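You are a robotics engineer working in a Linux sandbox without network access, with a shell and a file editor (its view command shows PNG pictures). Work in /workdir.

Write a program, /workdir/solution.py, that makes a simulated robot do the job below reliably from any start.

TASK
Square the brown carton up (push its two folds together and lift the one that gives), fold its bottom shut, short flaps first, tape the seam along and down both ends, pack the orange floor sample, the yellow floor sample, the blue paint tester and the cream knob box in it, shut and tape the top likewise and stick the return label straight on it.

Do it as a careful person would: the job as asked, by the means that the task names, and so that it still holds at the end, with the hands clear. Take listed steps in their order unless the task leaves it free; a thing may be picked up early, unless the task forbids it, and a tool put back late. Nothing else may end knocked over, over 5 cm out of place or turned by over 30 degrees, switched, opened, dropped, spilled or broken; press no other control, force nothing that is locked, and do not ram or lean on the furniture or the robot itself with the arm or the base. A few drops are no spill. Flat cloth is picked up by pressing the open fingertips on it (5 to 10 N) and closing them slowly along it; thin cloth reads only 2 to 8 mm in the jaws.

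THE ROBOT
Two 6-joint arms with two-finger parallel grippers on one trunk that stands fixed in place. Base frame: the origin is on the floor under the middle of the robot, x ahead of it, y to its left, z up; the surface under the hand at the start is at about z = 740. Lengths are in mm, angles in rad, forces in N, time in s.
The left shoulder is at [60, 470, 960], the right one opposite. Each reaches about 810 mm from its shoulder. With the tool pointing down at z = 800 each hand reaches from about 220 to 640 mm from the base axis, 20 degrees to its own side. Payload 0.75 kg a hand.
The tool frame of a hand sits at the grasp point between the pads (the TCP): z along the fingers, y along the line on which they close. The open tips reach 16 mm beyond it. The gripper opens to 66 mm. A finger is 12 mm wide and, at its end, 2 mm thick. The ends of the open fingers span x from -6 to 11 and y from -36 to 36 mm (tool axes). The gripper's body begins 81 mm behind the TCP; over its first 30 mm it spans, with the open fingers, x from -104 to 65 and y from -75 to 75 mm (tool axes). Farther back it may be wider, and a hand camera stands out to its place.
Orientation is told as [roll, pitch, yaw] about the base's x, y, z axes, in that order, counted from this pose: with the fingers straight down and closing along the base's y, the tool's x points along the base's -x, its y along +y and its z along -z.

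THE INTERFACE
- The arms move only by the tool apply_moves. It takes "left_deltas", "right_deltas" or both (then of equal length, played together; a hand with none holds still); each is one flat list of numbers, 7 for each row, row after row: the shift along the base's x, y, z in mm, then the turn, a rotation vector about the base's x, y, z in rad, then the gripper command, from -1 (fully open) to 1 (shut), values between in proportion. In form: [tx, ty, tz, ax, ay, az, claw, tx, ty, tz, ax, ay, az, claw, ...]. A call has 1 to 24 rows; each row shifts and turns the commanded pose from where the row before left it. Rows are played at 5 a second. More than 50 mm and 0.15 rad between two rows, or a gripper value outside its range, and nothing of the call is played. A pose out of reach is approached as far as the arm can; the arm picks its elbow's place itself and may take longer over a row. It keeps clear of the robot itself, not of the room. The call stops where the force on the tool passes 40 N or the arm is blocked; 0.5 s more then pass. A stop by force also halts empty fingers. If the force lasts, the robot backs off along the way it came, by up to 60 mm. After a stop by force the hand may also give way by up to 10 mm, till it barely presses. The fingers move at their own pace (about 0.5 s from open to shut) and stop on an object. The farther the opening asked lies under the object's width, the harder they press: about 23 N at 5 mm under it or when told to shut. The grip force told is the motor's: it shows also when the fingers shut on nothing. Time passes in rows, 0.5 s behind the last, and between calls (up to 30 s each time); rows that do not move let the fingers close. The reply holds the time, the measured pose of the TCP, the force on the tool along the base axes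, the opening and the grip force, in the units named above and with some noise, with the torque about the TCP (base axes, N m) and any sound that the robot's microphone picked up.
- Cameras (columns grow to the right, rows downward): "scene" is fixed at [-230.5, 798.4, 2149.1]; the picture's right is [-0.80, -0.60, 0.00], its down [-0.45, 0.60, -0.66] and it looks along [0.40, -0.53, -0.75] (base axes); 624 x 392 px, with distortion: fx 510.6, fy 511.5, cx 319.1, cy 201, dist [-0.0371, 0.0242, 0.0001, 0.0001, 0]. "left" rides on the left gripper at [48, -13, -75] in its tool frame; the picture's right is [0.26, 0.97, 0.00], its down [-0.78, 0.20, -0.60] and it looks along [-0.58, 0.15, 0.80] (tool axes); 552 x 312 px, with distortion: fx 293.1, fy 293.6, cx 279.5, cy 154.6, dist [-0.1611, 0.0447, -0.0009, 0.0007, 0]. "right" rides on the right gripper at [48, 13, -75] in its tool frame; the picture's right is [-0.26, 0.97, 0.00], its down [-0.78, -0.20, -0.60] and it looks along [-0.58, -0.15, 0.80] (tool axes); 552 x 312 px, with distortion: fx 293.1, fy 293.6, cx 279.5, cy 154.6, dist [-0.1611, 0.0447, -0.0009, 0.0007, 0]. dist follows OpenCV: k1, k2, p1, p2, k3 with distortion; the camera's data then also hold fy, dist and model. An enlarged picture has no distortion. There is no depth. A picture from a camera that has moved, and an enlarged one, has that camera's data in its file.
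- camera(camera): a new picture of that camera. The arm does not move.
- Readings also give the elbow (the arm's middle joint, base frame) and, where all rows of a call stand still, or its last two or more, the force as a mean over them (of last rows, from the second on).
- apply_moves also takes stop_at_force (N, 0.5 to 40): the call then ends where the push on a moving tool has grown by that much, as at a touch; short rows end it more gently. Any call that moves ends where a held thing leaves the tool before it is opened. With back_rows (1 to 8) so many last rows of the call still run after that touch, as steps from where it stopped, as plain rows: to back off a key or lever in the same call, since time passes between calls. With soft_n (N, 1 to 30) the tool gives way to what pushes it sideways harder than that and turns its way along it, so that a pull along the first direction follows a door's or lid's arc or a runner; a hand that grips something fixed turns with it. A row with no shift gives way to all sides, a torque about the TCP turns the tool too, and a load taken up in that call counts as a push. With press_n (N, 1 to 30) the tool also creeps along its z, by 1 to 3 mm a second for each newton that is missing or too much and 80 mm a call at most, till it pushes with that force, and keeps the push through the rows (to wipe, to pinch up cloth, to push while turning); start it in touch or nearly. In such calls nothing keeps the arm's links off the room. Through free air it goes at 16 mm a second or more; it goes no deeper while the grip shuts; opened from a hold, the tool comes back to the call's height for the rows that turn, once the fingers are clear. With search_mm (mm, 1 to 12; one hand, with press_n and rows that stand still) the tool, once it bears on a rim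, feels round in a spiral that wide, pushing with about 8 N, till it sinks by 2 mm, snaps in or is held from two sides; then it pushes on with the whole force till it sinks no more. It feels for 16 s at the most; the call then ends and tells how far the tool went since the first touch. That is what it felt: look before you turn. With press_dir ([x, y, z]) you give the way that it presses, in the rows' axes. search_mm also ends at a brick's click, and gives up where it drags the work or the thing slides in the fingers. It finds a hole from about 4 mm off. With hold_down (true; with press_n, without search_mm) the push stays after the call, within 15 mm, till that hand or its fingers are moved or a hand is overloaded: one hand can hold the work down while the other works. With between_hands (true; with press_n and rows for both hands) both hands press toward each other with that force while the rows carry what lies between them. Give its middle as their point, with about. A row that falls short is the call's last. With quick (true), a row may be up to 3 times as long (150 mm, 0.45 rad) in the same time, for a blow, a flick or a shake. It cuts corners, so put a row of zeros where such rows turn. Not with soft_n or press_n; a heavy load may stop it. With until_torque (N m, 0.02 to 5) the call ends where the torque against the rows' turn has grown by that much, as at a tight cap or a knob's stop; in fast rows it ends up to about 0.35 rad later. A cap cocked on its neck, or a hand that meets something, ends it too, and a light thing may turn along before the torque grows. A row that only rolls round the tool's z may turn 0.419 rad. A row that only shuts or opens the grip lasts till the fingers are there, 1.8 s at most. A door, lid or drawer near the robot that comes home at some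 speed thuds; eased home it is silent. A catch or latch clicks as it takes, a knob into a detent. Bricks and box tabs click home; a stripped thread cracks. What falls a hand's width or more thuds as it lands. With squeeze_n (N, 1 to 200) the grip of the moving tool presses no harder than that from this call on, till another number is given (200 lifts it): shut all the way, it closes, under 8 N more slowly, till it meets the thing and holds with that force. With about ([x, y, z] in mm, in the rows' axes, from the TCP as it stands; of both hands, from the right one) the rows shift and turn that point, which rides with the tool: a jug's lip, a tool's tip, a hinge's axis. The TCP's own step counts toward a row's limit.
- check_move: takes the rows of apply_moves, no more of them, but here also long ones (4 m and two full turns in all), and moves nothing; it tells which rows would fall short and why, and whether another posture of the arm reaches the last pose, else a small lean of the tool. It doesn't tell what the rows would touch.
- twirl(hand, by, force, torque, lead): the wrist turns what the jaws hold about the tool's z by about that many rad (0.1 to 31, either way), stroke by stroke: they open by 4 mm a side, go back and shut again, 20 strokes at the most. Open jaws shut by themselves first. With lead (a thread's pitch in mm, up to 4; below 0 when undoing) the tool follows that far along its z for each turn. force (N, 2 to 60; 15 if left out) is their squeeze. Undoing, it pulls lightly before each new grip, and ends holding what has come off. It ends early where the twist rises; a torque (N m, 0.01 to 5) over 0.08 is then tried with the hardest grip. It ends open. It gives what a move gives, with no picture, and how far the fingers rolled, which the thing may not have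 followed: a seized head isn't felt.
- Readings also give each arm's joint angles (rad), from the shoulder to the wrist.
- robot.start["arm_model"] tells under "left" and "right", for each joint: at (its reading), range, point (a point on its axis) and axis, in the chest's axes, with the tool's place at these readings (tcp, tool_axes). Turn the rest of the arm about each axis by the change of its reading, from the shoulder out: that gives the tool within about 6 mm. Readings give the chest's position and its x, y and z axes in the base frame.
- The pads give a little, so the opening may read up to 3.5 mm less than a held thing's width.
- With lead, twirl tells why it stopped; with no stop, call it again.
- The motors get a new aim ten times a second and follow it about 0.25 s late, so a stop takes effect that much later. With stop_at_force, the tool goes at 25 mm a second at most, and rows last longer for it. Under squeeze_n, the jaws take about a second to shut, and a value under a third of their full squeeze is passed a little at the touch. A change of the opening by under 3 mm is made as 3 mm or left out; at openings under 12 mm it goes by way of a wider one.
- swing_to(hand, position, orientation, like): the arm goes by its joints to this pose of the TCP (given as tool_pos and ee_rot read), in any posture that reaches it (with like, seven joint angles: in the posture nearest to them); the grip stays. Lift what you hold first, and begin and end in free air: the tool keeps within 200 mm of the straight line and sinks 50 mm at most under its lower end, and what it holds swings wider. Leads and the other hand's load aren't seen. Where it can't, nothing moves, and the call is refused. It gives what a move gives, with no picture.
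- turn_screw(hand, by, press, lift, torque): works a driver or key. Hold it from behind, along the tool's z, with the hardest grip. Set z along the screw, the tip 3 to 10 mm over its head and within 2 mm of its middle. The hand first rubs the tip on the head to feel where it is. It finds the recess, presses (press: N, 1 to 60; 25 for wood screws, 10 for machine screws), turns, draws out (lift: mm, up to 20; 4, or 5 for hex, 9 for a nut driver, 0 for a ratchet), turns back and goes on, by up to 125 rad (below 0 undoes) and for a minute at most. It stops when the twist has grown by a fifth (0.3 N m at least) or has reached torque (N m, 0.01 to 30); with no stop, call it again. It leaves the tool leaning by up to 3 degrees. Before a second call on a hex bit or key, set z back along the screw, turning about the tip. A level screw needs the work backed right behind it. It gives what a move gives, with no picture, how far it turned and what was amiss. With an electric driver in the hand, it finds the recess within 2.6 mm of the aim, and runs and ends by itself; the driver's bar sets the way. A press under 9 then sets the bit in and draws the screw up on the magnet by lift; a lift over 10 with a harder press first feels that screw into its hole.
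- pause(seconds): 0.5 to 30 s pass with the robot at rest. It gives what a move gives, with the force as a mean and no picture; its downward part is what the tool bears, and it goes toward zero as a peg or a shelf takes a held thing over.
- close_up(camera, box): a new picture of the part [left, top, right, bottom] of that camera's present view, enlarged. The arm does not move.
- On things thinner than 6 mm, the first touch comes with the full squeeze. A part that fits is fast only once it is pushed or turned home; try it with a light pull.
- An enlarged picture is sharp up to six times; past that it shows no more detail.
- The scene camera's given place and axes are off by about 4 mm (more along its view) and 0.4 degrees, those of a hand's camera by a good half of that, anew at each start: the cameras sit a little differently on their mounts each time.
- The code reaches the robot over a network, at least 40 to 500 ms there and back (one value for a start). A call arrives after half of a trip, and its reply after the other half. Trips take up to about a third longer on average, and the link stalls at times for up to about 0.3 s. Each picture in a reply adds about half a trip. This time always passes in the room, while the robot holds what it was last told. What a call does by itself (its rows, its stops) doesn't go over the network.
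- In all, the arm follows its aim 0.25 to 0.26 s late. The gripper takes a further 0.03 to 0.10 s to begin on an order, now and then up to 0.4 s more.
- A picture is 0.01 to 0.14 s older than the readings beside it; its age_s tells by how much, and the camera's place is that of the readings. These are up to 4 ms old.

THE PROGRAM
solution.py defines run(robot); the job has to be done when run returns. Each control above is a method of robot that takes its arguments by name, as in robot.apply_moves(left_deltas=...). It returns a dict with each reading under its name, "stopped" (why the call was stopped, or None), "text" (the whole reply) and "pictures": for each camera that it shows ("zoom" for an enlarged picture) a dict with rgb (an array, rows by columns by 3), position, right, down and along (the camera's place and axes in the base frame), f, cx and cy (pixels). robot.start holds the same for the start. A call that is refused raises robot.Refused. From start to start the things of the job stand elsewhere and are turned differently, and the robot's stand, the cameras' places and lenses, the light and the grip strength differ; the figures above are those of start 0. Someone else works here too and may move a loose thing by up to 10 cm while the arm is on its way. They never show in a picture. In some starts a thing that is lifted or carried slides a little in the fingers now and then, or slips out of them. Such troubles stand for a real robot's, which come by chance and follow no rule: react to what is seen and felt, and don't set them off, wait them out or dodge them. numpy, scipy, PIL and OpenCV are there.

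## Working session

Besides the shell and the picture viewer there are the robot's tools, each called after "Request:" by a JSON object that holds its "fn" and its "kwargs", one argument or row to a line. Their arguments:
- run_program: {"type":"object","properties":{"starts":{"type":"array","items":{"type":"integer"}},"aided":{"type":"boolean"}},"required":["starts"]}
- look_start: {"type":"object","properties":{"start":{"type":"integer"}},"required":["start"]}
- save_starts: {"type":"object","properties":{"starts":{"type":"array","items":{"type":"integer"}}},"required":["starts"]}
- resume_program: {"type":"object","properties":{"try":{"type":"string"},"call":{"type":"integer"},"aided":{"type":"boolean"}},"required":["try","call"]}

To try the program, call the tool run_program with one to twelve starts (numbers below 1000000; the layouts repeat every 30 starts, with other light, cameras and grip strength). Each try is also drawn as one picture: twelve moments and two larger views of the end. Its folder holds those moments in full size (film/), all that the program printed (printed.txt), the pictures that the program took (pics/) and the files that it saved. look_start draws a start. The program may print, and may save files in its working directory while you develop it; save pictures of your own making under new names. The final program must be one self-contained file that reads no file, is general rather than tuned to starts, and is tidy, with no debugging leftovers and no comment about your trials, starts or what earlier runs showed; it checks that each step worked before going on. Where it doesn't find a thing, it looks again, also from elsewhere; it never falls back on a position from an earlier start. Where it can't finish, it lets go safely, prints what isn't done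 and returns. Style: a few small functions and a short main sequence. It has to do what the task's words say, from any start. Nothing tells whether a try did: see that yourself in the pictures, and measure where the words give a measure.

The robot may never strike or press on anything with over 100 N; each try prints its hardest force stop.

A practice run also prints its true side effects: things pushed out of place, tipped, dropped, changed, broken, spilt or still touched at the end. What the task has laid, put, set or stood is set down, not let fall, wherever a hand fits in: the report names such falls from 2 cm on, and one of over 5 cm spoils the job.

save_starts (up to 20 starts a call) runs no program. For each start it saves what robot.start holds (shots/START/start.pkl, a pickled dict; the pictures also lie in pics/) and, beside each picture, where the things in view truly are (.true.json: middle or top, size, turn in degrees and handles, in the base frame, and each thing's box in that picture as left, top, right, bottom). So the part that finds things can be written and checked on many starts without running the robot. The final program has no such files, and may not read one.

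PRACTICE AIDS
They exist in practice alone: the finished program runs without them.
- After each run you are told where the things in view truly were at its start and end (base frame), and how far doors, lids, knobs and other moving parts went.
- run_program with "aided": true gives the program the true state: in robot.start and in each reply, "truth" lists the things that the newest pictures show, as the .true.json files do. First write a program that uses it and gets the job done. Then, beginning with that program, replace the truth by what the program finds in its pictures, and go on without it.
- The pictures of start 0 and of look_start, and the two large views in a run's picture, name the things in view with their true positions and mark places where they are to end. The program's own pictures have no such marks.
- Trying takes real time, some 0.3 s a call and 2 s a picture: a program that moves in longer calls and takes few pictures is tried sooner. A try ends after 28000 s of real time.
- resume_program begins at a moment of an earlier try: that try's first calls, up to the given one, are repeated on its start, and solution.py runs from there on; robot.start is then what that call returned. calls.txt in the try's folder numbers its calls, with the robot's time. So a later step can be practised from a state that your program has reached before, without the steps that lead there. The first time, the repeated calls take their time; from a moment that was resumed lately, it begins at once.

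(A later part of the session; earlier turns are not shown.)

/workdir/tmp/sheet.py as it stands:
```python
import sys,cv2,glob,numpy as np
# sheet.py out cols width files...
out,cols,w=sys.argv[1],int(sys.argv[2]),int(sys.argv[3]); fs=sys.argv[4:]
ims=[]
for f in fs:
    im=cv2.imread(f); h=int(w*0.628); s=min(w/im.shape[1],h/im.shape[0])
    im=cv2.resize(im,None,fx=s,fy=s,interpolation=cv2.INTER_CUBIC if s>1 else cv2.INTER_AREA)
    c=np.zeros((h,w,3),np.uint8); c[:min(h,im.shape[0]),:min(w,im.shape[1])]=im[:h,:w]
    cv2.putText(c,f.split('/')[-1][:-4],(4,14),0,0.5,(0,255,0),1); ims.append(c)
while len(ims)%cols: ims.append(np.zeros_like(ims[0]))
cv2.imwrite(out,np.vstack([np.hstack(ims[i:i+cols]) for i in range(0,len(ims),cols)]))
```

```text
Not yet done, shut and tape: the tape gun was not found
Not yet done, shut and tape: the tape gun was not found
Stopped: 'shut and tape' failed each time. Not done: shut and tape the top, label it, clear the hands

start 2032: the program ran to its end; ended at 1357 s after 657 calls; force stops 0; side effects: none; picture: runs/120_start2032/film.png
truly, at the start (base frame, mm): brown carton middle [452.0, -29.0, 742.0], turned -81.0 degrees; orange floor sample middle [343.0, 240.0, 750.0], turned -112.0 degrees; brown carton inside top [408.0, -37.0, 823.0], turned -81.0 degrees; yellow floor sample middle [473.0, 229.0, 750.0], turned 169.0 degrees; blue paint tester middle [420.0, 139.0, 760.0], turned 180.0 degrees; cream knob box middle [620.0, 180.0, 759.0], turned 30.0 degrees; return label middle [746.0, -324.0, 815.0], turned -74.0 degrees; brown carton back bottom flap middle [387.0, -202.0, 751.0], turned to 0.0 degrees (shut 90.0, open 0.0); brown carton front bottom flap middle [361.0, -44.0, 742.0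], turned to 0.0 degrees (shut 90.0, open 0.0); brown carton left bottom flap middle [360.0, -14.0, 748.0], turned to 0.0 degrees (shut 90.0, open 0.0); brown carton back wall middle [477.0, -187.0, 751.0], turned to 178.0 degrees (shut 90.0, open 0.0); brown carton left wall middle [447.0, 0.0, 748.0], turned to 2.0 degrees (shut 90.0, open 0.0); brown carton back top flap middle [567.0, -173.0, 751.0], turned to 0.0 degrees (shut 90.0, open 0.0); brown carton left top flap middle [533.0, 14.0, 748.0], turned to 0.0 degrees (shut 90.0, open 0.0); brown carton front top flap middle [542.0, -15.0, 742.0], turned to 0.0 degrees (shut 90.0, open 0.0); red tape gun middle [492.0, -382.0, 769.0], turned 23.0 degrees
truly, at the end (base frame, mm): brown carton middle [475.0, 29.0, 792.0], turned -73.0 degrees; return label middle [363.0, 1.0, 845.0], turned 16.0 degrees; red tape gun middle [494.0, -387.0, 769.0], turned 24.0 degrees; brown carton left wall middle [364.0, 115.0, 792.0], turned to 92.0 degrees (shut 90.0, open 0.0); brown carton left top flap middle [374.0, 76.0, 837.0], turned to 92.9 degrees (shut 90.0, open 0.0); brown carton right top flap middle [418.0, -60.0, 837.0], turned to 93.1 degrees (shut 90.0, open 0.0); brown carton right wall middle [428.0, -99.0, 792.0], turned to 92.0 degrees (shut 90.0, open 0.0)
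truly, parts that move: brown carton back bottom flap turns from 90 (shut) to 0 (open) degrees: 0 at the start, -79.8 to 90.5 on the way, 90 at the end; brown carton front bottom flap turns from 90 (shut) to 0 (open) degrees: 0 at the start, -0.1 to 90.4 on the way, 90 at the end; brown carton left bottom flap turns from 90 (shut) to 0 (open) degrees: 0 at the start, -12 to 167 on the way, 89.7 at the end; brown carton back wall turns from 90 (shut) to 0 (open) degrees: 178 at the start, 45 to 178 on the way, 88.1 at the end; brown carton left wall turns from 90 (shut) to 0 (open) degrees: 2 at the start, 2 to 135 on the way, 92 at the end; brown carton back top flap turns from 90 (shut) to 0 (open) degrees: 0 at the start, -3.4 to 90.4 on the way, 90.4 at the end; brown carton left top flap turns from 90 (shut) to 0 (open) degrees: 0 at the start, -11.7 to 165.4 on the way, 92.9 at the end; brown carton front top flap turns from 90 (shut) to 0 (open) degrees: 0 at the start, -1.5 to 90.4 on the way, 90.3 at the end

start 2033: the program ran to its end; ended at 1375 s after 637 calls; force stops 0; side effects: none; picture: runs/120_start2033/film.png
truly, at the start (base frame, mm): brown carton middle [435.0, 73.0, 742.0], turned -92.0 degrees; orange floor sample middle [357.0, 414.0, 750.0], turned -80.0 degrees; brown carton inside top [390.0, 75.0, 823.0], turned -92.0 degrees; yellow floor sample middle [640.0, 201.0, 750.0], turned -79.0 degrees; blue paint tester middle [320.0, 249.0, 760.0], turned 48.0 degrees; cream knob box middle [614.0, 321.0, 759.0], turned 30.0 degrees; return label middle [665.0, -200.0, 815.0], turned -78.0 degrees; brown carton left bottom flap middle [348.0, 106.0, 748.0], turned to 0.0 degrees (shut 90.0, open 0.0); brown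 carton back bottom flap middle [338.0, -84.0, 751.0], turned to 0.0 degrees (shut 90.0, open 0.0); brown carton left wall middle [436.0, 103.0, 748.0], turned to 2.0 degrees (shut 90.0, open 0.0); brown carton front bottom flap middle [343.0, 76.0, 742.0], turned to 0.0 degrees (shut 90.0, open 0.0); brown carton left top flap middle [523.0, 100.0, 748.0], turned to 0.0 degrees (shut 90.0, open 0.0); brown carton back wall middle [430.0, -87.0, 751.0], turned to 178.0 degrees (shut 90.0, open 0.0); brown carton front top flap middle [526.0, 70.0, 742.0], turned to 0.0 degrees (shut 90.0, open 0.0); brown carton back top flap middle [521.0, -90.0, 751.0], turned to 0.0 degrees (shut 90.0, open 0.0)
truly, at the end (base frame, mm): brown carton middle [477.0, 23.0, 792.0], turned -74.0 degrees; return label middle [359.0, -3.0, 845.0], turned 16.0 degrees; red tape gun middle [422.0, -366.0, 769.0], turned 2.0 degrees; brown carton left wall middle [367.0, 111.0, 792.0], turned to 92.0 degrees (shut 90.0, open 0.0); brown carton left top flap middle [377.0, 72.0, 837.0], turned to 92.5 degrees (shut 90.0, open 0.0); brown carton right top flap middle [419.0, -64.0, 838.0], turned to 91.8 degrees (shut 90.0, open 0.0); brown carton right wall middle [428.0, -104.0, 792.0], turned to 92.0 degrees (shut 90.0, open 0.0)
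truly, parts that move: brown carton left bottom flap turns from 90 (shut) to 0 (open) degrees: 0 at the start, -13 to 167.2 on the way, 89.7 at the end; brown carton back bottom flap turns from 90 (shut) to 0 (open) degrees: 0 at the start, -82 to 90.5 on the way, 90 at the end; brown carton left wall turns from 90 (shut) to 0 (open) degrees: 2 at the start, 2 to 135 on the way, 92 at the end; brown carton front bottom flap turns from 90 (shut) to 0 (open) degrees: 0 at the start, -0.1 to 90.4 on the way, 90 at the end; brown carton left top flap turns from 90 (shut) to 0 (open) degrees: 0 at the start, -13.3 to 165.1 on the way, 92.5 at the end; brown carton back wall turns from 90 (shut) to 0 (open) degrees: 178 at the start, 45 to 178 on the way, 88 at the end; brown carton front top flap turns from 90 (shut) to 0 (open) degrees: 0 at the start, -1.5 to 90.4 on the way, 90.3 at the end; brown carton back top flap turns from 90 (shut) to 0 (open) degrees: 0 at the start, -2.2 to 90.4 on the way, 90.3 at the end

start 2034: the program ran to its end; ended at 1368 s after 640 calls; force stops 0; side effects: none; picture: runs/120_start2034/film.png
truly, at the start (base frame, mm): brown carton middle [478.0, 70.0, 742.0], turned -90.0 degrees; orange floor sample middle [376.0, 286.0, 750.0], turned -87.0 degrees; brown carton inside top [433.0, 70.0, 823.0], turned -90.0 degrees; yellow floor sample middle [514.0, 374.0, 750.0], turned -140.0 degrees; blue paint tester middle [533.0, 252.0, 760.0], turned -45.0 degrees; cream knob box middle [698.0, 217.0, 759.0], turned 130.0 degrees; return label middle [698.0, -200.0, 815.0], turned -90.0 degrees; brown carton back bottom flap middle [387.0, -90.0, 751.0], turned to 0.0 degrees (shut 90.0, open 0.0); brown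 carton left wall middle [478.0, 100.0, 748.0], turned to 2.0 degrees (shut 90.0, open 0.0); brown carton left bottom flap middle [391.0, 100.0, 748.0], turned to 0.0 degrees (shut 90.0, open 0.0); brown carton front bottom flap middle [387.0, 70.0, 742.0], turned to 0.0 degrees (shut 90.0, open 0.0); brown carton right bottom flap middle [391.0, -120.0, 745.0], turned to -0.0 degrees (shut 90.0, open 0.0); brown carton left top flap middle [565.0, 100.0, 748.0], turned to 0.0 degrees (shut 90.0, open 0.0); brown carton back wall middle [478.0, -90.0, 751.0], turned to 178.0 degrees (shut 90.0, open 0.0); brown carton front top flap middle [569.0, 70.0, 742.0], turned to 0.0 degrees (shut 90.0, open 0.0); brown carton right wall middle [478.0, -120.0, 745.0], turned to 2.0 degrees (shut 90.0, open 0.0)
truly, at the end (base frame, mm): brown carton middle [477.0, 26.0, 792.0], turned -73.0 degrees; return label middle [363.0, -3.0, 845.0], turned 18.0 degrees; brown carton left wall middle [365.0, 111.0, 792.0], turned to 91.9 degrees (shut 90.0, open 0.0); brown carton left top flap middle [375.0, 72.0, 838.0], turned to 92.2 degrees (shut 90.0, open 0.0); red tape gun middle [519.0, -317.0, 769.0], turned 4.0 degrees; brown carton right top flap middle [420.0, -63.0, 838.0], turned to 91.3 degrees (shut 90.0, open 0.0); brown carton right wall middle [430.0, -103.0, 792.0], turned to 91.9 degrees (shut 90.0, open 0.0)
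truly, parts that move: brown carton back bottom flap turns from 90 (shut) to 0 (open) degrees: 0 at the start, -84.8 to 90.5 on the way, 90 at the end; brown carton left wall turns from 90 (shut) to 0 (open) degrees: 2 at the start, 2 to 135 on the way, 91.9 at the end; brown carton left bottom flap turns from 90 (shut) to 0 (open) degrees: 0 at the start, -12.9 to 167.1 on the way, 89.7 at the end; brown carton front bottom flap turns from 90 (shut) to 0 (open) degrees: 0 at the start, -0.1 to 90.4 on the way, 90 at the end; brown carton right bottom flap turns from 90 (shut) to 0 (open) degrees: -0 at the start, -11.5 to 167 on the way, 89.7 at the end; brown carton left top flap turns from 90 (shut) to 0 (open) degrees: 0 at the start, -11.5 to 164.1 on the way, 92.2 at the end; brown carton back wall turns from 90 (shut) to 0 (open) degrees: 178 at the start, 45 to 178 on the way, 88.1 at the end; brown carton front top flap turns from 90 (shut) to 0 (open) degrees: 0 at the start, -2.4 to 90.4 on the way, 90.3 at the end
Not yet done, pack one: the orange sample is not in the fingers

start 2036: the program ran to its end; ended at 1370 s after 622 calls; force stops 0; side effects: none; picture: runs/120_start2036/film.png
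truly, at the start (base frame, mm): brown carton middle [398.0, 4.0, 742.0], turned -76.0 degrees; orange floor sample middle [325.0, 196.0, 750.0], turned -24.0 degrees; brown carton inside top [355.0, -7.0, 823.0], turned -76.0 degrees; yellow floor sample middle [510.0, 255.0, 750.0], turned -129.0 degrees; blue paint tester middle [353.0, 337.0, 760.0], turned -11.0 degrees; cream knob box middle [664.0, 241.0, 759.0], turned -152.0 degrees; return label middle [675.0, -276.0, 815.0], turned -86.0 degrees; brown carton front bottom flap middle [309.0, -18.0, 742.0], turned to 0.0 degrees (shut 90.0, open 0.0); brown carton left bottom flap middle [306.0, 13.0, 748.0], turned to 0.0 degrees (shut 90.0, open 0.0); brown carton left wall middle [391.0, 33.0, 748.0], turned to 2.0 degrees (shut 90.0, open 0.0); brown carton back bottom flap middle [347.0, -173.0, 751.0], turned to 0.0 degrees (shut 90.0, open 0.0); brown carton back wall middle [436.0, -151.0, 751.0], turned to 178.0 degrees (shut 90.0, open 0.0); brown carton left top flap middle [476.0, 54.0, 748.0], turned to 0.0 degrees (shut 90.0, open 0.0); brown carton front top flap middle [487.0, 25.0, 742.0], turned to 0.0 degrees (shut 90.0, open 0.0); brown carton back top flap middle [525.0, -130.0, 751.0], turned to 0.0 degrees (shut 90.0, open 0.0); red tape gun middle [453.0, -332.0, 769.0], turned 20.0 degrees
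truly, at the end (base frame, mm): brown carton middle [468.0, 23.0, 792.0], turned -74.0 degrees; return label middle [355.0, -5.0, 845.0], turned 15.0 degrees; red tape gun middle [442.0, -392.0, 769.0], turned 26.0 degrees; brown carton left wall middle [358.0, 110.0, 792.0], turned to 91.2 degrees (shut 90.0, open 0.0); brown carton left top flap middle [368.0, 71.0, 836.0], turned to 94.6 degrees (shut 90.0, open 0.0); brown carton right top flap middle [408.0, -66.0, 837.0], turned to 93.5 degrees (shut 90.0, open 0.0); brown carton right wall middle [418.0, -105.0, 792.0], turned to 91.2 degrees (shut 90.0, open 0.0)
truly, parts that move: brown carton front bottom flap turns from 90 (shut) to 0 (open) degrees: 0 at the start, -0.1 to 90.5 on the way, 90 at the end; brown carton left bottom flap turns from 90 (shut) to 0 (open) degrees: 0 at the start, -13.5 to 167.2 on the way, 89.7 at the end; brown carton left wall turns from 90 (shut) to 0 (open) degrees: 2 at the start, 2 to 135 on the way, 91.2 at the end; brown carton back bottom flap turns from 90 (shut) to 0 (open) degrees: 0 at the start, -76.4 to 90.5 on the way, 90 at the end; brown carton back wall turns from 90 (shut) to 0 (open) degrees: 178 at the start, 45 to 178 on the way, 88.8 at the end; brown carton left top flap turns from 90 (shut) to 0 (open) degrees: 0 at the start, -13.9 to 166.9 on the way, 94.6 at the end; brown carton front top flap turns from 90 (shut) to 0 (open) degrees: 0 at the start, -1.1 to 90.5 on the way, 90.4 at the end; brown carton back top flap turns from 90 (shut) to 0 (open) degrees: 0 at the start, -4.9 to 90.5 on the way, 90.5 at the end

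start 2044: the program ran to its end; ended at 1601 s after 627 calls; force stops 0; side effects: none; picture: runs/120_start2044/film.png
truly, at the start (base frame, mm): brown carton middle [430.0, 92.0, 742.0], turned -79.0 degrees; orange floor sample middle [364.0, 264.0, 750.0], turned 164.0 degrees; brown carton inside top [386.0, 84.0, 823.0], turned -79.0 degrees; yellow floor sample middle [512.0, 346.0, 750.0], turned 107.0 degrees; blue paint tester middle [651.0, 128.0, 760.0], turned -68.0 degrees; cream knob box middle [634.0, 258.0, 759.0], turned -137.0 degrees; return label middle [718.0, -260.0, 815.0], turned -86.0 degrees; brown carton back bottom flap middle [370.0, -82.0, 751.0], turned to 0.0 degrees (shut 90.0, open 0.0); brown carton front bottom flap middle [340.0, 75.0, 742.0], turned to 0.0 degrees (shut 90.0, open 0.0); brown carton left bottom flap middle [339.0, 105.0, 748.0], turned to 0.0 degrees (shut 90.0, open 0.0); brown carton back wall middle [460.0, -65.0, 751.0], turned to 178.0 degrees (shut 90.0, open 0.0); brown carton left wall middle [425.0, 121.0, 748.0], turned to 2.0 degrees (shut 90.0, open 0.0); brown carton left top flap middle [511.0, 137.0, 748.0], turned to 0.0 degrees (shut 90.0, open 0.0); brown carton front top flap middle [520.0, 109.0, 742.0], turned to 0.0 degrees (shut 90.0, open 0.0); brown carton back top flap middle [549.0, -49.0, 751.0], turned to 0.0 degrees (shut 90.0, open 0.0); red tape gun middle [431.0, -336.0, 769.0], turned 8.0 degrees
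truly, at the end (base frame, mm): brown carton middle [477.0, 29.0, 792.0], turned -73.0 degrees; return label middle [361.0, -3.0, 845.0], turned 17.0 degrees; red tape gun middle [425.0, -339.0, 769.0], turned 7.0 degrees; brown carton left wall middle [366.0, 112.0, 792.0], turned to 90.0 degrees (shut 90.0, open 0.0); brown carton left top flap middle [378.0, 74.0, 836.0], turned to 94.1 degrees (shut 90.0, open 0.0); brown carton right top flap middle [419.0, -63.0, 836.0], turned to 95.0 degrees (shut 90.0, open 0.0); brown carton right wall middle [431.0, -102.0, 792.0], turned to 90.0 degrees (shut 90.0, open 0.0)
truly, parts that move: brown carton back bottom flap turns from 90 (shut) to 0 (open) degrees: 0 at the start, -78.7 to 90.7 on the way, 90 at the end; brown carton front bottom flap turns from 90 (shut) to 0 (open) degrees: 0 at the start, -0.1 to 90.7 on the way, 90 at the end; brown carton left bottom flap turns from 90 (shut) to 0 (open) degrees: 0 at the start, -13.3 to 167 on the way, 89.7 at the end; brown carton back wall turns from 90 (shut) to 0 (open) degrees: 178 at the start, 45 to 178 on the way, 90 at the end; brown carton left wall turns from 90 (shut) to 0 (open) degrees: 2 at the start, 2 to 135 on the way, 90 at the end; brown carton left top flap turns from 90 (shut) to 0 (open) degrees: 0 at the start, -13.1 to 162.9 on the way, 94.1 at the end; brown carton front top flap turns from 90 (shut) to 0 (open) degrees: 0 at the start, -0.2 to 90.6 on the way, 90.5 at the end; brown carton back top flap turns from 90 (shut) to 0 (open) degrees: 0 at the start, -4.1 to 90.6 on the way, 90.5 at the end
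```

```bash
cd /workdir; ls runs/120_start2031 runs/120_start2031/pics | head -30; ls runs/120_start2031/pics | tail -60; tail -80 runs/120_start2031/calls.txt | cut -c1-170; grep -n "def take_gun" -B2 -A48 src/8_tape.py; grep -n "def search" -A45 src/*.py
```

```text
runs/120_start2031:
calls.txt
film
film.png
pics
printed.txt
solution.py

runs/120_start2031/pics:
000_left.json
000_left.png
000_right.json
000_right.png
000_scene.json
000_scene.png
007_zoom.json
007_zoom.png
008_zoom.json
008_zoom.png
012_left.json
012_left.png
016_left.json
016_left.png
019_left.json
019_left.png
023_left.json
023_left.png
027_left.json
027_left.png
031_left.json
712_right.json
712_right.png
714_right.json
714_right.png
716_right.json
716_right.png
728_left.json
728_left.png
730_right.json
730_right.png
732_left.json
732_left.png
735_right.json
735_right.png
737_left.json
737_left.png
739_right.json
739_right.png
741_left.json
741_left.png
743_right.json
743_right.png
750_left.json
750_left.png
752_right.json
752_right.png
754_right.json
754_right.png
756_right.json
756_right.png
758_right.json
758_right.png
760_right.json
760_right.png
762_right.json
762_right.png
764_right.json
764_right.png
766_right.json
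766_right.png
768_right.json
768_right.png
771_right.json
771_right.png
782_left.json
782_left.png
784_right.json
784_right.png
786_left.json
786_left.png
789_right.json
789_right.png
791_left.json
791_left.png
793_right.json
793_right.png
795_left.json
795_left.png
797_right.json
797_right.png
665 1471.0 s apply_moves
666 1471.9 s apply_moves
667 1473.0 s apply_moves
668 1476.9 s apply_moves
669 1477.0 s camera
670 1480.8 s apply_moves
671 1481.0 s camera
672 1483.3 s apply_moves
673 1483.5 s camera
674 1489.0 s apply_moves
675 1492.7 s apply_moves
676 1492.9 s camera
677 1495.7 s apply_moves
678 1495.9 s camera
679 1498.9 s apply_moves
680 1499.0 s camera
681 1501.8 s apply_moves
682 1502.0 s camera
683 1506.6 s apply_moves
684 1506.7 s camera
685 1512.2 s apply_moves
686 1513.5 s apply_moves
687 1514.3 s apply_moves
688 1515.2 s apply_moves
689 1518.1 s apply_moves
690 1520.0 s apply_moves
691 1520.1 s camera
692 1521.3 s apply_moves
693 1521.5 s camera
694 1525.5 s apply_moves
695 1525.6 s camera
696 1527.2 s apply_moves
697 1527.3 s camera
698 1533.7 s apply_moves
699 1533.9 s camera
700 1536.6 s apply_moves
701 1536.8 s camera
702 1539.2 s apply_moves
703 1539.4 s camera
704 1542.7 s apply_moves
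705 1542.9 s camera
706 1546.7 s apply_moves
707 1546.9 s camera
708 1551.2 s apply_moves
709 1551.3 s camera
710 1556.5 s apply_moves
711 1556.7 s camera
712 1558.9 s apply_moves
713 1560.3 s apply_moves
714 1562.0 s apply_moves
715 1563.1 s apply_moves
716 1564.6 s apply_moves
717 1569.5 s apply_moves
718 1575.0 s apply_moves
719 1575.8 s apply_moves
720 1576.9 s apply_moves
721 1580.9 s apply_moves
722 1581.1 s camera
723 1584.9 s apply_moves
724 1585.1 s camera
725 1587.4 s apply_moves
726 1587.6 s camera
727 1593.4 s apply_moves
728 1597.2 s apply_moves
729 1597.3 s camera
730 1600.1 s apply_moves
731 1600.3 s camera
732 1603.3 s apply_moves
733 1603.5 s camera
734 1606.2 s apply_moves
735 1606.4 s camera
736 1611.0 s apply_moves
737 1611.2 s camera
738 1614.4 s apply_moves
739 1615.9 s apply_moves
740 1616.8 s apply_moves
741 1618.2 s apply_moves
742 1622.1 s apply_moves
743 1625.8 s apply_moves
744 1626.9 s apply_moves
51-
52-
53:def take_gun(cell):
54-    """Takes the gun by its handle, close to the roll, and lifts it till it hangs free."""
55-    arm = cell.right
56-    pick_up(cell, arm, cell.gun, [gun_grasp(LYING_DROOP)], GUN_SKEWS, 200)
57-    arm.grasp = gun_grasp(DROOP)
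58-    cell.go(arm, shift(z=55) @ arm.goal, step=12)
59-    cell.go(arm, shift(z=210) @ arm.goal, step=25)
60-    measure_gun(cell)
61-
62-
63-def hang_gun(cell):
64-    """Holds the gun upright beside the carton. If it droops amiss, the hand tips over and eases its grip till it slips."""
65-    arm, tip, way = cell.right, 12, 0
66-    hanging = gun_pose(rim_frame(cell.carton), -220, 40, 0) @ gun_grasp(DROOP)
67-    for attempt in range(7):
68-        cell.travel(arm, hanging, step=20)
69-        amiss = measure_gun(cell) - DROOP
70-        if abs(amiss) < 4.5 + 0.5 * attempt:
71-            return
72-        tip, way = np.clip(tip + 1.2 * way * amiss, 0, 55), np.sign(amiss)
73-        cell.go(arm, hanging @ turn("y", -way * tip), step=12)
74-        for squeeze in (10, 10, 200):
75-            cell.grip({arm: 0}, squeeze_n=squeeze)
76-    raise Trouble("the gun hangs askew")
77-
78-
79-def put_gun_back(cell):
80-    """Stands the gun on its nose where it lay, and lowers its handle."""
81-    arm, gun = cell.right, cell.gun
82-    arm.contact, handle = TIP, apply(arm.grasp, [0, 0, 11])
83-    grasp, askew = choose(cell, arm, gun, [gun_grasp(LYING_DROOP, handle)], skews=GUN_SKEWS)
84-    pose, length = gun.pose() @ shift(-6) @ askew, ROLLER[0] + 12 - handle[0]
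85-    place = pose @ inverse(grasp)
86-
87-    def raised(angle):
88-        sin, cos = sincos(angle)
89-        return shift(*place[:3, 0] * length * (1 - cos) + [0, 0, length * sin]) @ pose
90-
91-    slope = max(cell.droop, DROOP) - LYING_DROOP
92-    arm.grasp = gun_grasp(LYING_DROOP + slope, handle)
93-    cell.travel(arm, shift(z=110) @ raised(slope), step=20)
94-    cell.go(arm, shift(z=25) @ raised(slope), step=20)
95-    cell.go(arm, *map(raised, np.linspace(slope, 0, 5)), step=10, free=False)
96-    release(cell, arm, [*place[:2, 3], yaw_of(place)], 30)
97-    cell.go(arm, shift(z=110) @ pose)
98-
99-
100-def roller_lag(cell):
101-    """How far the roller trails its goal: across the seam, along it and upward."""
src/5_survey.py:124:def search(cell, thing, arms, views=()):
src/5_survey.py-125-    """Finds a thing anywhere on the bench, with more and more pictures of where it was last seen and of the rest."""
src/5_survey.py-126-    views, others, known = list(views), cell.solids([thing]), thing in cell.things
src/5_survey.py-127-    spots = [thing.values[:2]] * known + [(430, 270), (450, -400), (640, 150), (640, -200), (400, 0)]
src/5_survey.py-128-    for attempt, (x, y) in enumerate([*spots, *spots]):
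src/5_survey.py-129-        if views and (find(views, thing, cell.carton, others) or known and attempt == 1 and is_there(cell, thing, views, 0.85, 110)):
src/5_survey.py-130-            return views
src/5_survey.py-131-        arm = min(arms, key=lambda arm: -y * arm.side)
src/5_survey.py-132-        if y * arm.side > -60:
src/5_survey.py-133-            with suppress(Trouble):
src/5_survey.py-134-                views.append(look(cell, arm, [x, y, TABLE + 20], 340, attempt // len(spots)))
src/5_survey.py-135-    raise Trouble(f"the {thing.name} was not found")
src/5_survey.py-136-
src/5_survey.py-137-
src/5_survey.py-138-def is_there(cell, thing, views, least, reach=12):
src/5_survey.py-139-    """Fits a thing to views of the place where it was last seen; it keeps its values if it is not there."""
src/5_survey.py-140-    expected = thing.values
src/5_survey.py-141-    others = cell.solids([other for other in cell.things if other.name == thing.name])
src/5_survey.py-142-    there = locate(views, thing, reach, min(thing.turning, 8 + reach), others=others, step=4) > least
src/5_survey.py-143-    thing.values = thing.values if there else expected
src/5_survey.py-144-    return there
src/5_survey.py-145-
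src/5_survey.py-146-
src/5_survey.py-147-def survey(cell):
src/5_survey.py-148-    """Calibrates arms and cameras on the flat carton, then finds everything else."""
src/5_survey.py-149-    carton = cell.carton
src/5_survey.py-150-    for _ in range(3):
src/5_survey.py-151-        find_flat_carton(cell)
src/5_survey.py-152-        views = [cell.scene_view(corners(BENCH[None]))]
src/5_survey.py-153-        pictures = [view for arm in cell.arms for view in varied_views(cell, arm, 7)]
src/5_survey.py-154-        views += [view for view in pictures if align(view, carton.solids()) > 0.6]
src/5_survey.py-155-        if len(views) > 11 and calibrate(cell, views, [carton]) > 0.85:
src/5_survey.py-156-            break
src/5_survey.py-157-        cell.errors[:] = 0
src/5_survey.py-158-    else:
src/5_survey.py-159-        raise Trouble("the cameras could not be calibrated")
src/5_survey.py-160-    views += [look(cell, arm, [x, y * arm.side, TABLE], 380) for arm in cell.arms for x, y in ((640, 180), (450, 340))]
src/5_survey.py-161-    cell.things = [carton]
src/5_survey.py-162-    for thing in (cell.label, cell.gun, *cell.goods):
src/5_survey.py-163-        views = search(cell, thing, cell.arms, views)
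src/5_survey.py-164-        cell.things.append(thing)
src/5_survey.py-165-    cell.wall, cell.unexplored = min(cell.wall, cell.gun.values[1] - 180), []
src/5_survey.py-166-    calibrate(cell, views, cell.things)
src/5_survey.py-167-
src/5_survey.py-168-
src/5_survey.py-169-def watch_carton(cell, arms, joints, reach=30, turning=12):
```

View /workdir/runs/120_start2031/film.png

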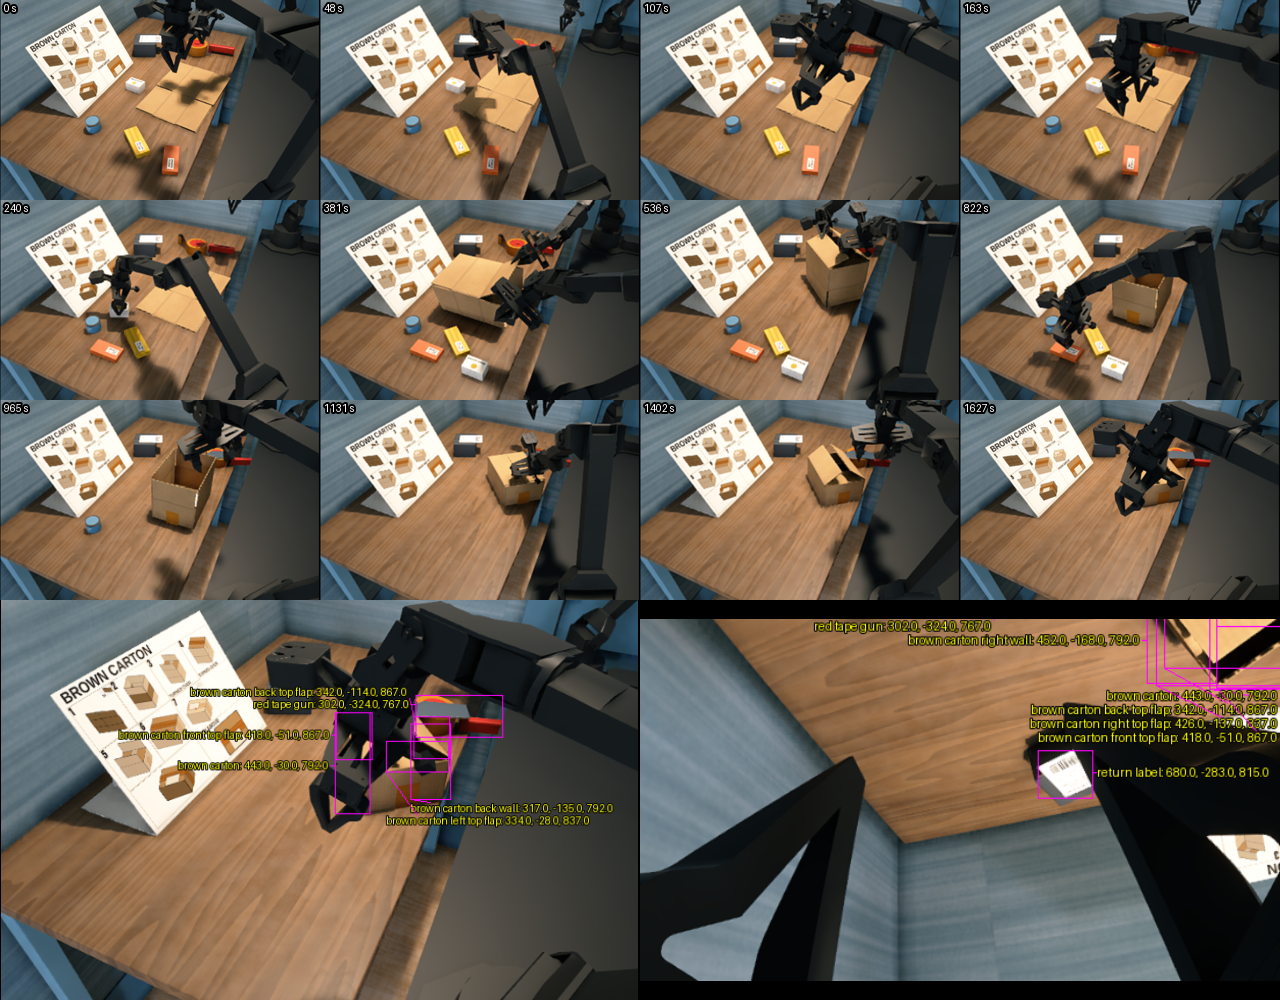

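```bash
cd /workdir; ls runs/120_start2031/pics/*right.png | tail -70 | tr '\n' ' ' | sed 's#runs/120_start2031/pics/##g'; echo; cd runs/120_start2031/pics; python3 /workdir/tmp/sheet.py /workdir/tmp/s2031.png 4 400 $(ls *right.png | tail -20); cd /workdir; sed -n 1,123p src/5_survey.py; grep -n "def pick_up" -B62 -A30 src/7_goods.py; grep -n "^BENCH" src/*.py
```

```text
536_right.png 538_right.png 540_right.png 542_right.png 544_right.png 546_right.png 548_right.png 551_right.png 553_right.png 555_right.png 568_right.png 573_right.png 577_right.png 582_right.png 589_right.png 591_right.png 593_right.png 595_right.png 597_right.png 599_right.png 601_right.png 603_right.png 605_right.png 607_right.png 621_right.png 626_right.png 630_right.png 634_right.png 643_right.png 645_right.png 647_right.png 649_right.png 651_right.png 654_right.png 656_right.png 658_right.png 660_right.png 662_right.png 675_right.png 680_right.png 684_right.png 689_right.png 698_right.png 700_right.png 702_right.png 704_right.png 706_right.png 708_right.png 710_right.png 712_right.png 714_right.png 716_right.png 730_right.png 735_right.png 739_right.png 743_right.png 752_right.png 754_right.png 756_right.png 758_right.png 760_right.png 762_right.png 764_right.png 766_right.png 768_right.png 771_right.png 784_right.png 789_right.png 793_right.png 797_right.png 


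# ---------------------------------------------------------------- finding the things

def rest(cell):
    """Takes both hands out of the way; the left one may have to wait for the right one."""
    with suppress(Trouble):
        cell.travel(cell.left, rest_pose(cell.left))
    for arm in reversed(cell.arms):
        cell.travel(arm, rest_pose(arm))


def step_aside(cell, points):
    """Parks the arms where they hide the fewest of these points from the scene camera."""
    for arm in cell.arms:
        poses = [tip_at([260, y * arm.side, z], lean(0, tilt))
                 for y, z, tilt in grid((380, 470, 600), (900, 1000, 1100), (10, 40, 70))]
        options = [(hidden(points, cell.scene.pose[:3, 3], arm.solids(q), 10).sum(), k)
                   for k, q in enumerate(posture(arm.hand, pose) for pose in poses)
                   if joint_room(q) > 8 and arm.clearance([q], cell.obstacles(arm)) > 30]
        cell.travel(arm, poses[min(options)[1]])


def find_flat_carton(cell):
    """Searches the whole bench, with the scene camera or else with the hands' cameras; gives the view used."""
    carton = cell.carton
    step_aside(cell, grid(range(280, 600, 40), range(-280, 200, 40), [TABLE]))
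    for arm in (None, *cell.arms):
        if arm:
            cell.travel(arm, next(cell.viewpoints(arm, [430, 0, TABLE], 420, 0.8)))
        view = cell.hand_view(arm) if arm else cell.scene_view(corners(BENCH[None]))
        carton.values[:3] = 430, -60, 10
        carton.values = sweep([view], carton, Outline(carton.solids(), 25), 200, span(90, 4), 10, ())
        if locate([view], carton, 15, 6) > (0.6 if arm else 0.75):
            return
    raise Trouble("the flat carton was not found")


def varied_views(cell, arm, count):
    """Pictures of the flat carton from postures that differ as much as they can."""
    target = apply(cell.carton.pose(), [0, 40 * arm.side, 0])
    poses = list(cell.viewpoints(arm, target, 340))
    postures, chosen = np.array([posture(arm.hand, pose) for pose in poses]), [0]
    for _ in range(count - 1):
        chosen.append((np.abs(postures[:, None] - postures[chosen]) @ [2, 2, 2, 1, 1, 0.5]).min(1).argmax())
    views = []
    for k in sorted(chosen, key=lambda k: postures[k, 3] + 0.3 * postures[k, 5]):
        cell.travel(arm, poses[k])
        views.append(cell.hand_view(arm))
    cell.travel(arm, rest_pose(arm))
    return views


def calibrate(cell, views, things):
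    """Finds the joints' offsets and the cameras' errors with which all views agree on the things."""
    shapes = [thing.shape(thing.values[3:]) for thing in things]
    starts = np.cumsum([0] + [len(shape) for shape in shapes])

    def model(values):
        solids = [on_table(*place) @ shape for place, shape in zip(values[30:].reshape(-1, 3), shapes)]
        return [cell.camera_pose(view, values[:30].reshape(5, 6)) for view in views], np.concatenate(solids)

    prior = np.r_[np.zeros(30), np.ravel([thing.values[:3] for thing in things])]
    spread = np.array(2 * [1, 0.6, 0.6, 2.5, 2.5, 2.5] + 2 * [1.8, 1.8, 4, 0.25, 0.25, 0.25]
                      + [4, 4, 8, 0.4, 0.4, 0.4] + len(things) * [30, 30, 5])
    values = np.r_[cell.errors.ravel(), prior[30:]]
    solids = model(values)[1]
    outline = Outline(solids, 8, {start + k: thing.rounds[k] for start, thing in zip(starts, things) for k in thing.rounds})
    matches = [view.match(outline.on(solids), solids, 4) for view in views]
    for tolerance in (30, 10, 3, 1) if not cell.errors.any() else ():
        values = solve(views, matches, outline, model, values, prior, spread, tolerance)
    values, fit = refine(views, outline, model, values, prior, spread, (5, 4, 3, 2, 1.5))
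    cell.errors = values[:30].reshape(5, 6)
    for arm, offset in zip(cell.arms, cell.errors):
        arm.set_offset(offset)
    for thing, place in zip(things, values[30:].reshape(-1, 3)):
        thing.values[:3] = place
    return fit


def candidates(views, thing, others):
    """The few places on the bench where the views show most of a thing's colour, and little of it around."""
    xs, ys, mark = np.arange(250, 800, 7), np.arange(-620, 480, 7), thing.boxes[0]
    share = coloured(views, thing.colour, grid(xs, ys, [TABLE + mark[2, 3] + mark[2, 2]]), others)
    near, wide = (cv2.GaussianBlur(share.reshape(len(xs), -1), (0, 0), mark[1, 1] / k) for k in (10, 3.5))
    score = near - wide
    peaks = np.argwhere((score == cv2.dilate(score, np.ones((9, 9)))) & (score > 0.06))
    return [(xs[i], ys[j]) for i, j in sorted(peaks, key=lambda peak: -score[tuple(peak)])[:4]]


def likeness(views, thing, reach, turning, others):
    """Fits a thing to the three views that show it best, and tells how well its edges and its colour agree."""
    def top():
        return apply(thing.solids()[0], grid(span(0.7, 0.35), span(0.7, 0.35), [1]))

    points = np.r_[top(), corners(thing.solids())]
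    views = sorted(views, key=lambda view: -view.shows(points, others).mean()**3 * view.scale(points[0]))[:3]
    fit = locate(views, thing, reach, turning, others=others, step=4)
    return fit * min(1, 2.5 * coloured(views, thing.colour, top(), others).mean())


def find(views, thing, carton, others):
    """Looks for a thing all over the bench; tells whether it is there."""
    best = 0.7, thing.values, thing.base
    for x, y in candidates(views, thing, others):
        thing.values, thing.base = np.array([x, y, 0.0]), shift(z=TABLE + 9 * carton.covers([[x, y, 0]]))
        fit = likeness(views, thing, 20, thing.turning, others)
        best = max(best, (fit, thing.values, thing.base), key=lambda entry: entry[0])
    fit, thing.values, thing.base = best
    return fit > 0.7


def look(cell, arm, target, distance, attempt=0, side=None):
    """A picture of a point, from above or from a side; each further attempt takes it from elsewhere."""
    arm.opening = arm.opening if arm.load else OPEN
    options = cell.viewpoints(arm, target, distance, *() if side is None else (0.88, side))
    poses = list(islice(options, 12 * attempt + 1))
    if not poses:
        raise Trouble("there is nowhere to look from")
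    cell.travel(arm, poses[-1])
    return cell.hand_view(arm)


1-
2-
3-# ---------------------------------------------------------------- loose things
4-
5-WORK_AREA = np.array([block([240, -300, 700], [600, 205, 800]), block([240, 200, 700], [420, 290, 800])])
6-LANES = {"orange sample": ((25,), 0), "yellow sample": ((-10, 3), 0), "knob box": ((-25,), 0), "paint tester": ((8,), 20)}
7-PACKING_TILT, LABEL_OPENING = 12, 30
8-TILTS, SKEWS = (PACKING_TILT, 24, 35, 46), (0, 12, -12)
9-
10-
11-def breadth(thing):
12-    return 2 * halves(thing.boxes)[-1, 1]
13-
14-
15-def top_grasps(thing, tilts=(PACKING_TILT,)):
16-    """Tool poses across a thing's middle, in its frame."""
17-    point = [0, 0, max(corners(thing.boxes)[:, 2].max() - 16, 4)]
18-    return [tip_at(point, lean(azimuth, tilt)) for tilt in tilts for azimuth in range(0, 360, 180 if thing.turning else 20)]
19-
20-
21-def above(pose):
22-    return shift(z=50) @ pose @ shift(25, 0, -20)
23-
24-
25-def choose(cell, arm, thing, grasps, place=None, skews=(0,)):
26-    """A grasp for which an arm has room at the thing's place, and the same as the hand comes, askew if need be."""
27-    place = thing.pose() if place is None else place
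28-    opening = LABEL_OPENING if thing is cell.label else min(breadth(thing) + 20, OPEN)
29-    for skew in skews:
30-        for grasp in grasps:
31-            askew = pose_of(grasp[:3, 3], turn("z", skew)[:3, :3] @ grasp[:3, :3])
32-            if cell.room(arm, [place @ askew, above(place @ askew)], [thing], opening) > 3:
33-                return grasp, askew
34-    return None
35-
36-
37-def hover(cell, arm, thing, grasps, skews=(0,)):
38-    """Brings the hand before a thing and makes sure from there where that lies; gives a grasp and its pose."""
39-    for attempt in range(2):
40-        views = [look(cell, arm, corners(thing.solids()).mean(0), 300 if thing in (cell.gun, cell.label) else 250, attempt)]
41-        if not is_there(cell, thing, views, 0.72):
42-            search(cell, thing, [arm], views)
43-        choice = choose(cell, arm, thing, grasps, skews=skews)
44-        if choice is None:
45-            raise Trouble(f"the {thing.name} cannot be reached")
46-        arm.opening = LABEL_OPENING if thing is cell.label else OPEN
47-        cell.travel(arm, above(thing.pose() @ choice[1]))
48-        if is_there(cell, copy(thing), [cell.hand_view(arm)], 0.7):
49-            break
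50-    return choice[0], thing.pose() @ choice[1]
51-
52-
53-def holds(arm):
54-    return arm.load and abs(arm.width() - breadth(arm.load)) < 9
55-
56-
57-def check_hold(arm):
58-    if not holds(arm):
59-        raise Trouble(f"the {arm.load.name} is not in the fingers")
60-
61-
62:def pick_up(cell, arm, thing, grasps, skews=(0,), squeeze=10):
63-    """Takes a thing and lifts it a little."""
64-    grasp, pose = hover(cell, arm, thing, grasps, skews)
65-    arm.opening = min(breadth(thing) + 30, OPEN)
66-    cell.settle({arm: shift(z=30) @ pose})
67-    if cell.go(arm, pose, step=8, stop_at_force=15):
68-        raise Trouble(f"the fingers met something at the {thing.name}")
69-    cell.settle({arm: pose})
70-    cell.grip({arm: 0}, squeeze_n=squeeze)
71-    arm.load, arm.grasp = thing, grasp
72-    check_hold(arm)
73-    cell.go(arm, shift(z=45) @ pose, step=12)
74-    check_hold(arm)
75-
76-
77-def release(cell, arm, values, gap=14):
78-    thing, arm.load = arm.load, None
79-    thing.values = np.array(values, float)
80-    cell.grip({arm: min(breadth(thing) + gap, OPEN)}, squeeze_n=200)
81-
82-
83-def set_down(cell, arm, values):
84-    """Sets what the hand holds down at these values on its base."""
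85-    pose = arm.load.pose(values) @ arm.grasp
86-    cell.travel(arm, shift(z=35) @ pose, step=30)
87-    cell.settle({arm: shift(z=8) @ pose}, step=12)
88-    cell.go(arm, shift(z=-2) @ pose, step=4, free=False, stop_at_force=20)
89-    check_hold(arm)
90-    release(cell, arm, values)
91-    cell.go(arm, shift(z=60) @ pose, step=15)
92-
src/2_solids.py:94:BENCH = block([260, -560, TABLE], [790, 400, TABLE + 75])
```

View /workdir/tmp/s2031.png

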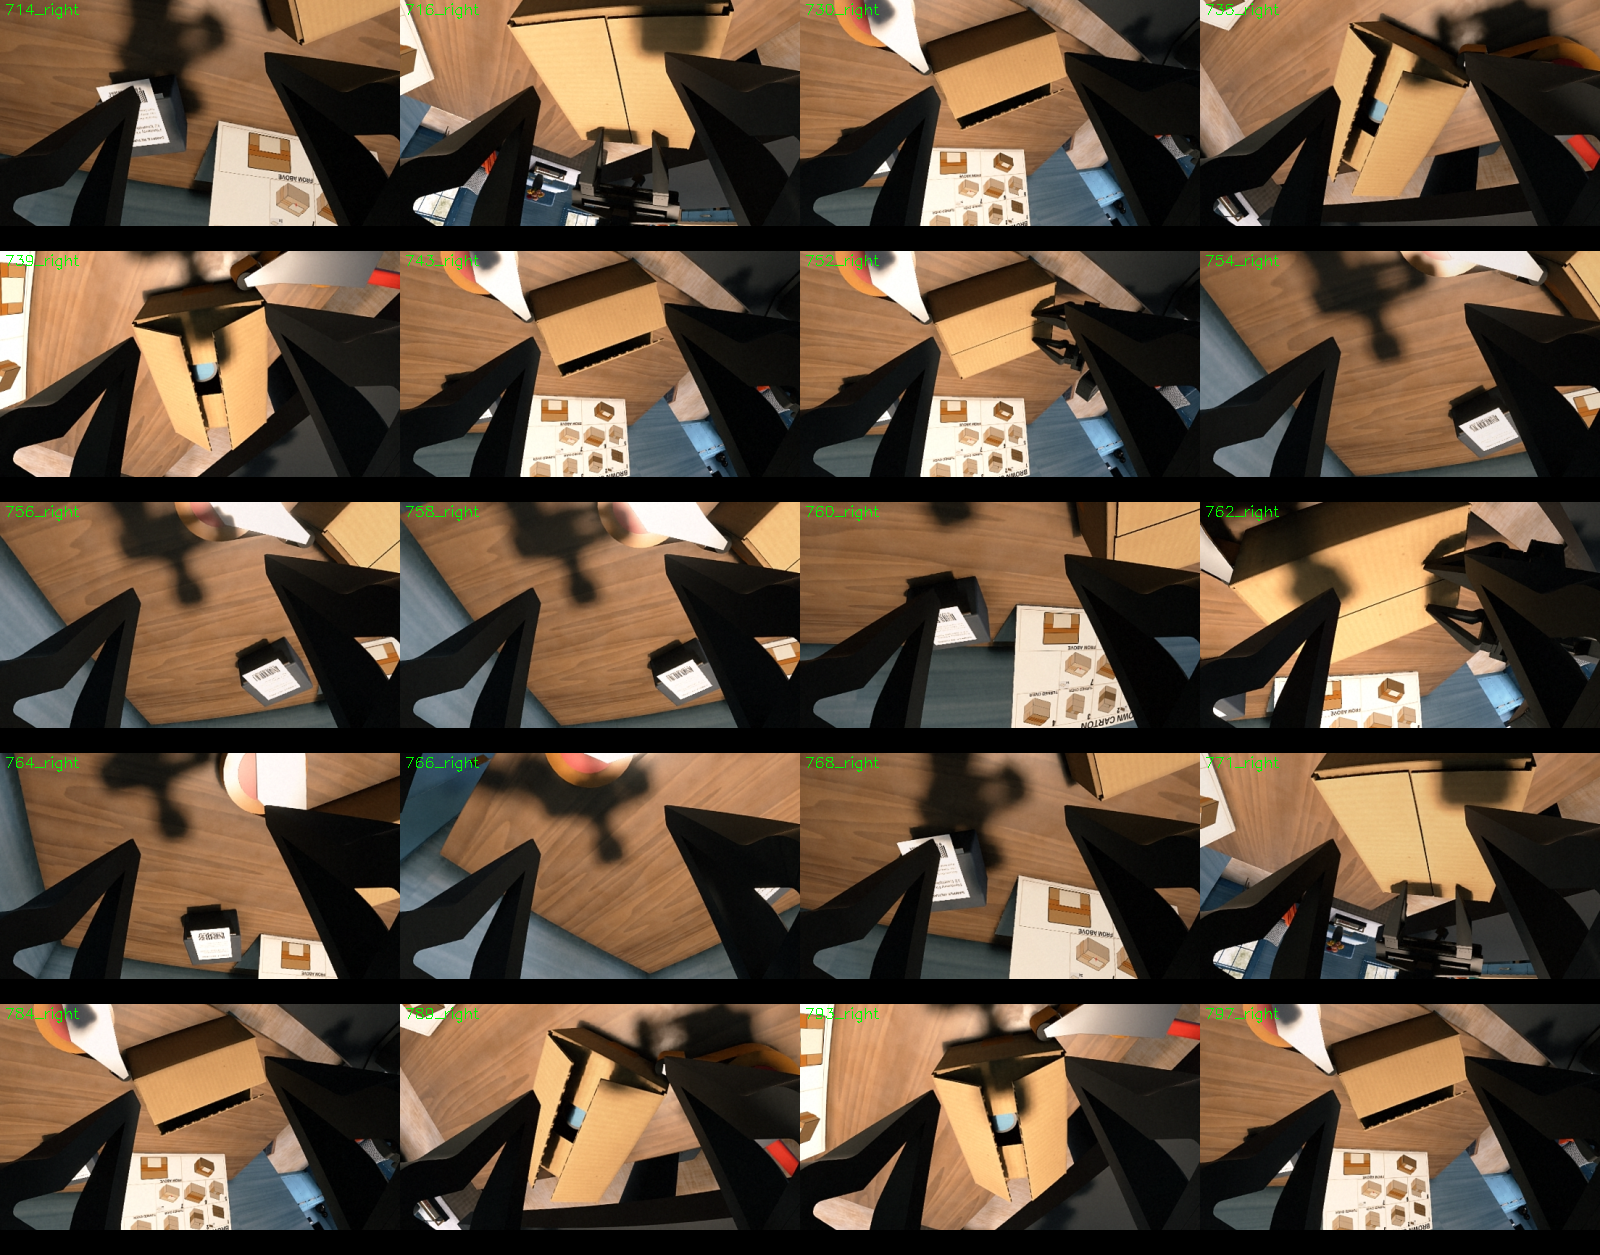

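```bash
cd /workdir; timeout 100 python3 - <<'E'
import cv2,numpy as np,glob
S=[2025,2026,2027,2028,2029,2030,2032,2033,2034,2036,2044]
ims=[]
for s in S:
    f=sorted(glob.glob(f'runs/120_start{s}/film/*'))
    print(s,[x.split('/')[-1] for x in f][-3:])
    p=sorted(glob.glob(f'runs/120_start{s}/pics/*_left.png'))[-1]
    a=cv2.imread(p); a=cv2.resize(a,(442,250))
    cv2.putText(a,f"{s} {p.split('/')[-1]}",(4,18),0,0.6,(0,255,0),2)
    ims.append(a)
ims.append(np.zeros_like(ims[0]))
cv2.imwrite('tmp/ends_left.png',np.vstack([np.hstack(ims[i:i+3]) for i in range(0,12,3)]))
ims=[]
for s in S:
    f=sorted(glob.glob(f'runs/120_start{s}/film/*'))
    a=cv2.imread(f'runs/120_start{s}/film.png')[600:1000,0:640]
    a=cv2.resize(a,(512,320)); cv2.putText(a,str(s),(4,18),0,0.6,(0,255,0),2); ims.append(a)
ims.append(np.zeros_like(ims[0]))
cv2.imwrite('tmp/ends_scene.png',np.vstack([np.hstack(ims[i:i+3]) for i in range(0,12,3)]))
E
cmp solution.py runs/120_start2025/solution.py && echo same
```

```text
2025 ['09_1108s.png', '10_1365s.png', '11_1596s.png']
2026 ['09_1066s.png', '10_1316s.png', '11_1494s.png']
2027 ['09_1074s.png', '10_1333s.png', '11_1522s.png']
2028 ['09_1043s.png', '10_1287s.png', '11_1457s.png']
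2029 ['09_975s.png', '10_1204s.png', '11_1401s.png']
2030 ['09_1179s.png', '10_1381s.png', '11_1620s.png']
2032 ['09_967s.png', '10_1201s.png', '11_1357s.png']
2033 ['09_980s.png', '10_1212s.png', '11_1375s.png']
2034 ['09_968s.png', '10_1202s.png', '11_1368s.png']
2036 ['09_977s.png', '10_1209s.png', '11_1370s.png']
2044 ['09_1157s.png', '10_1355s.png', '11_1601s.png']
same
```

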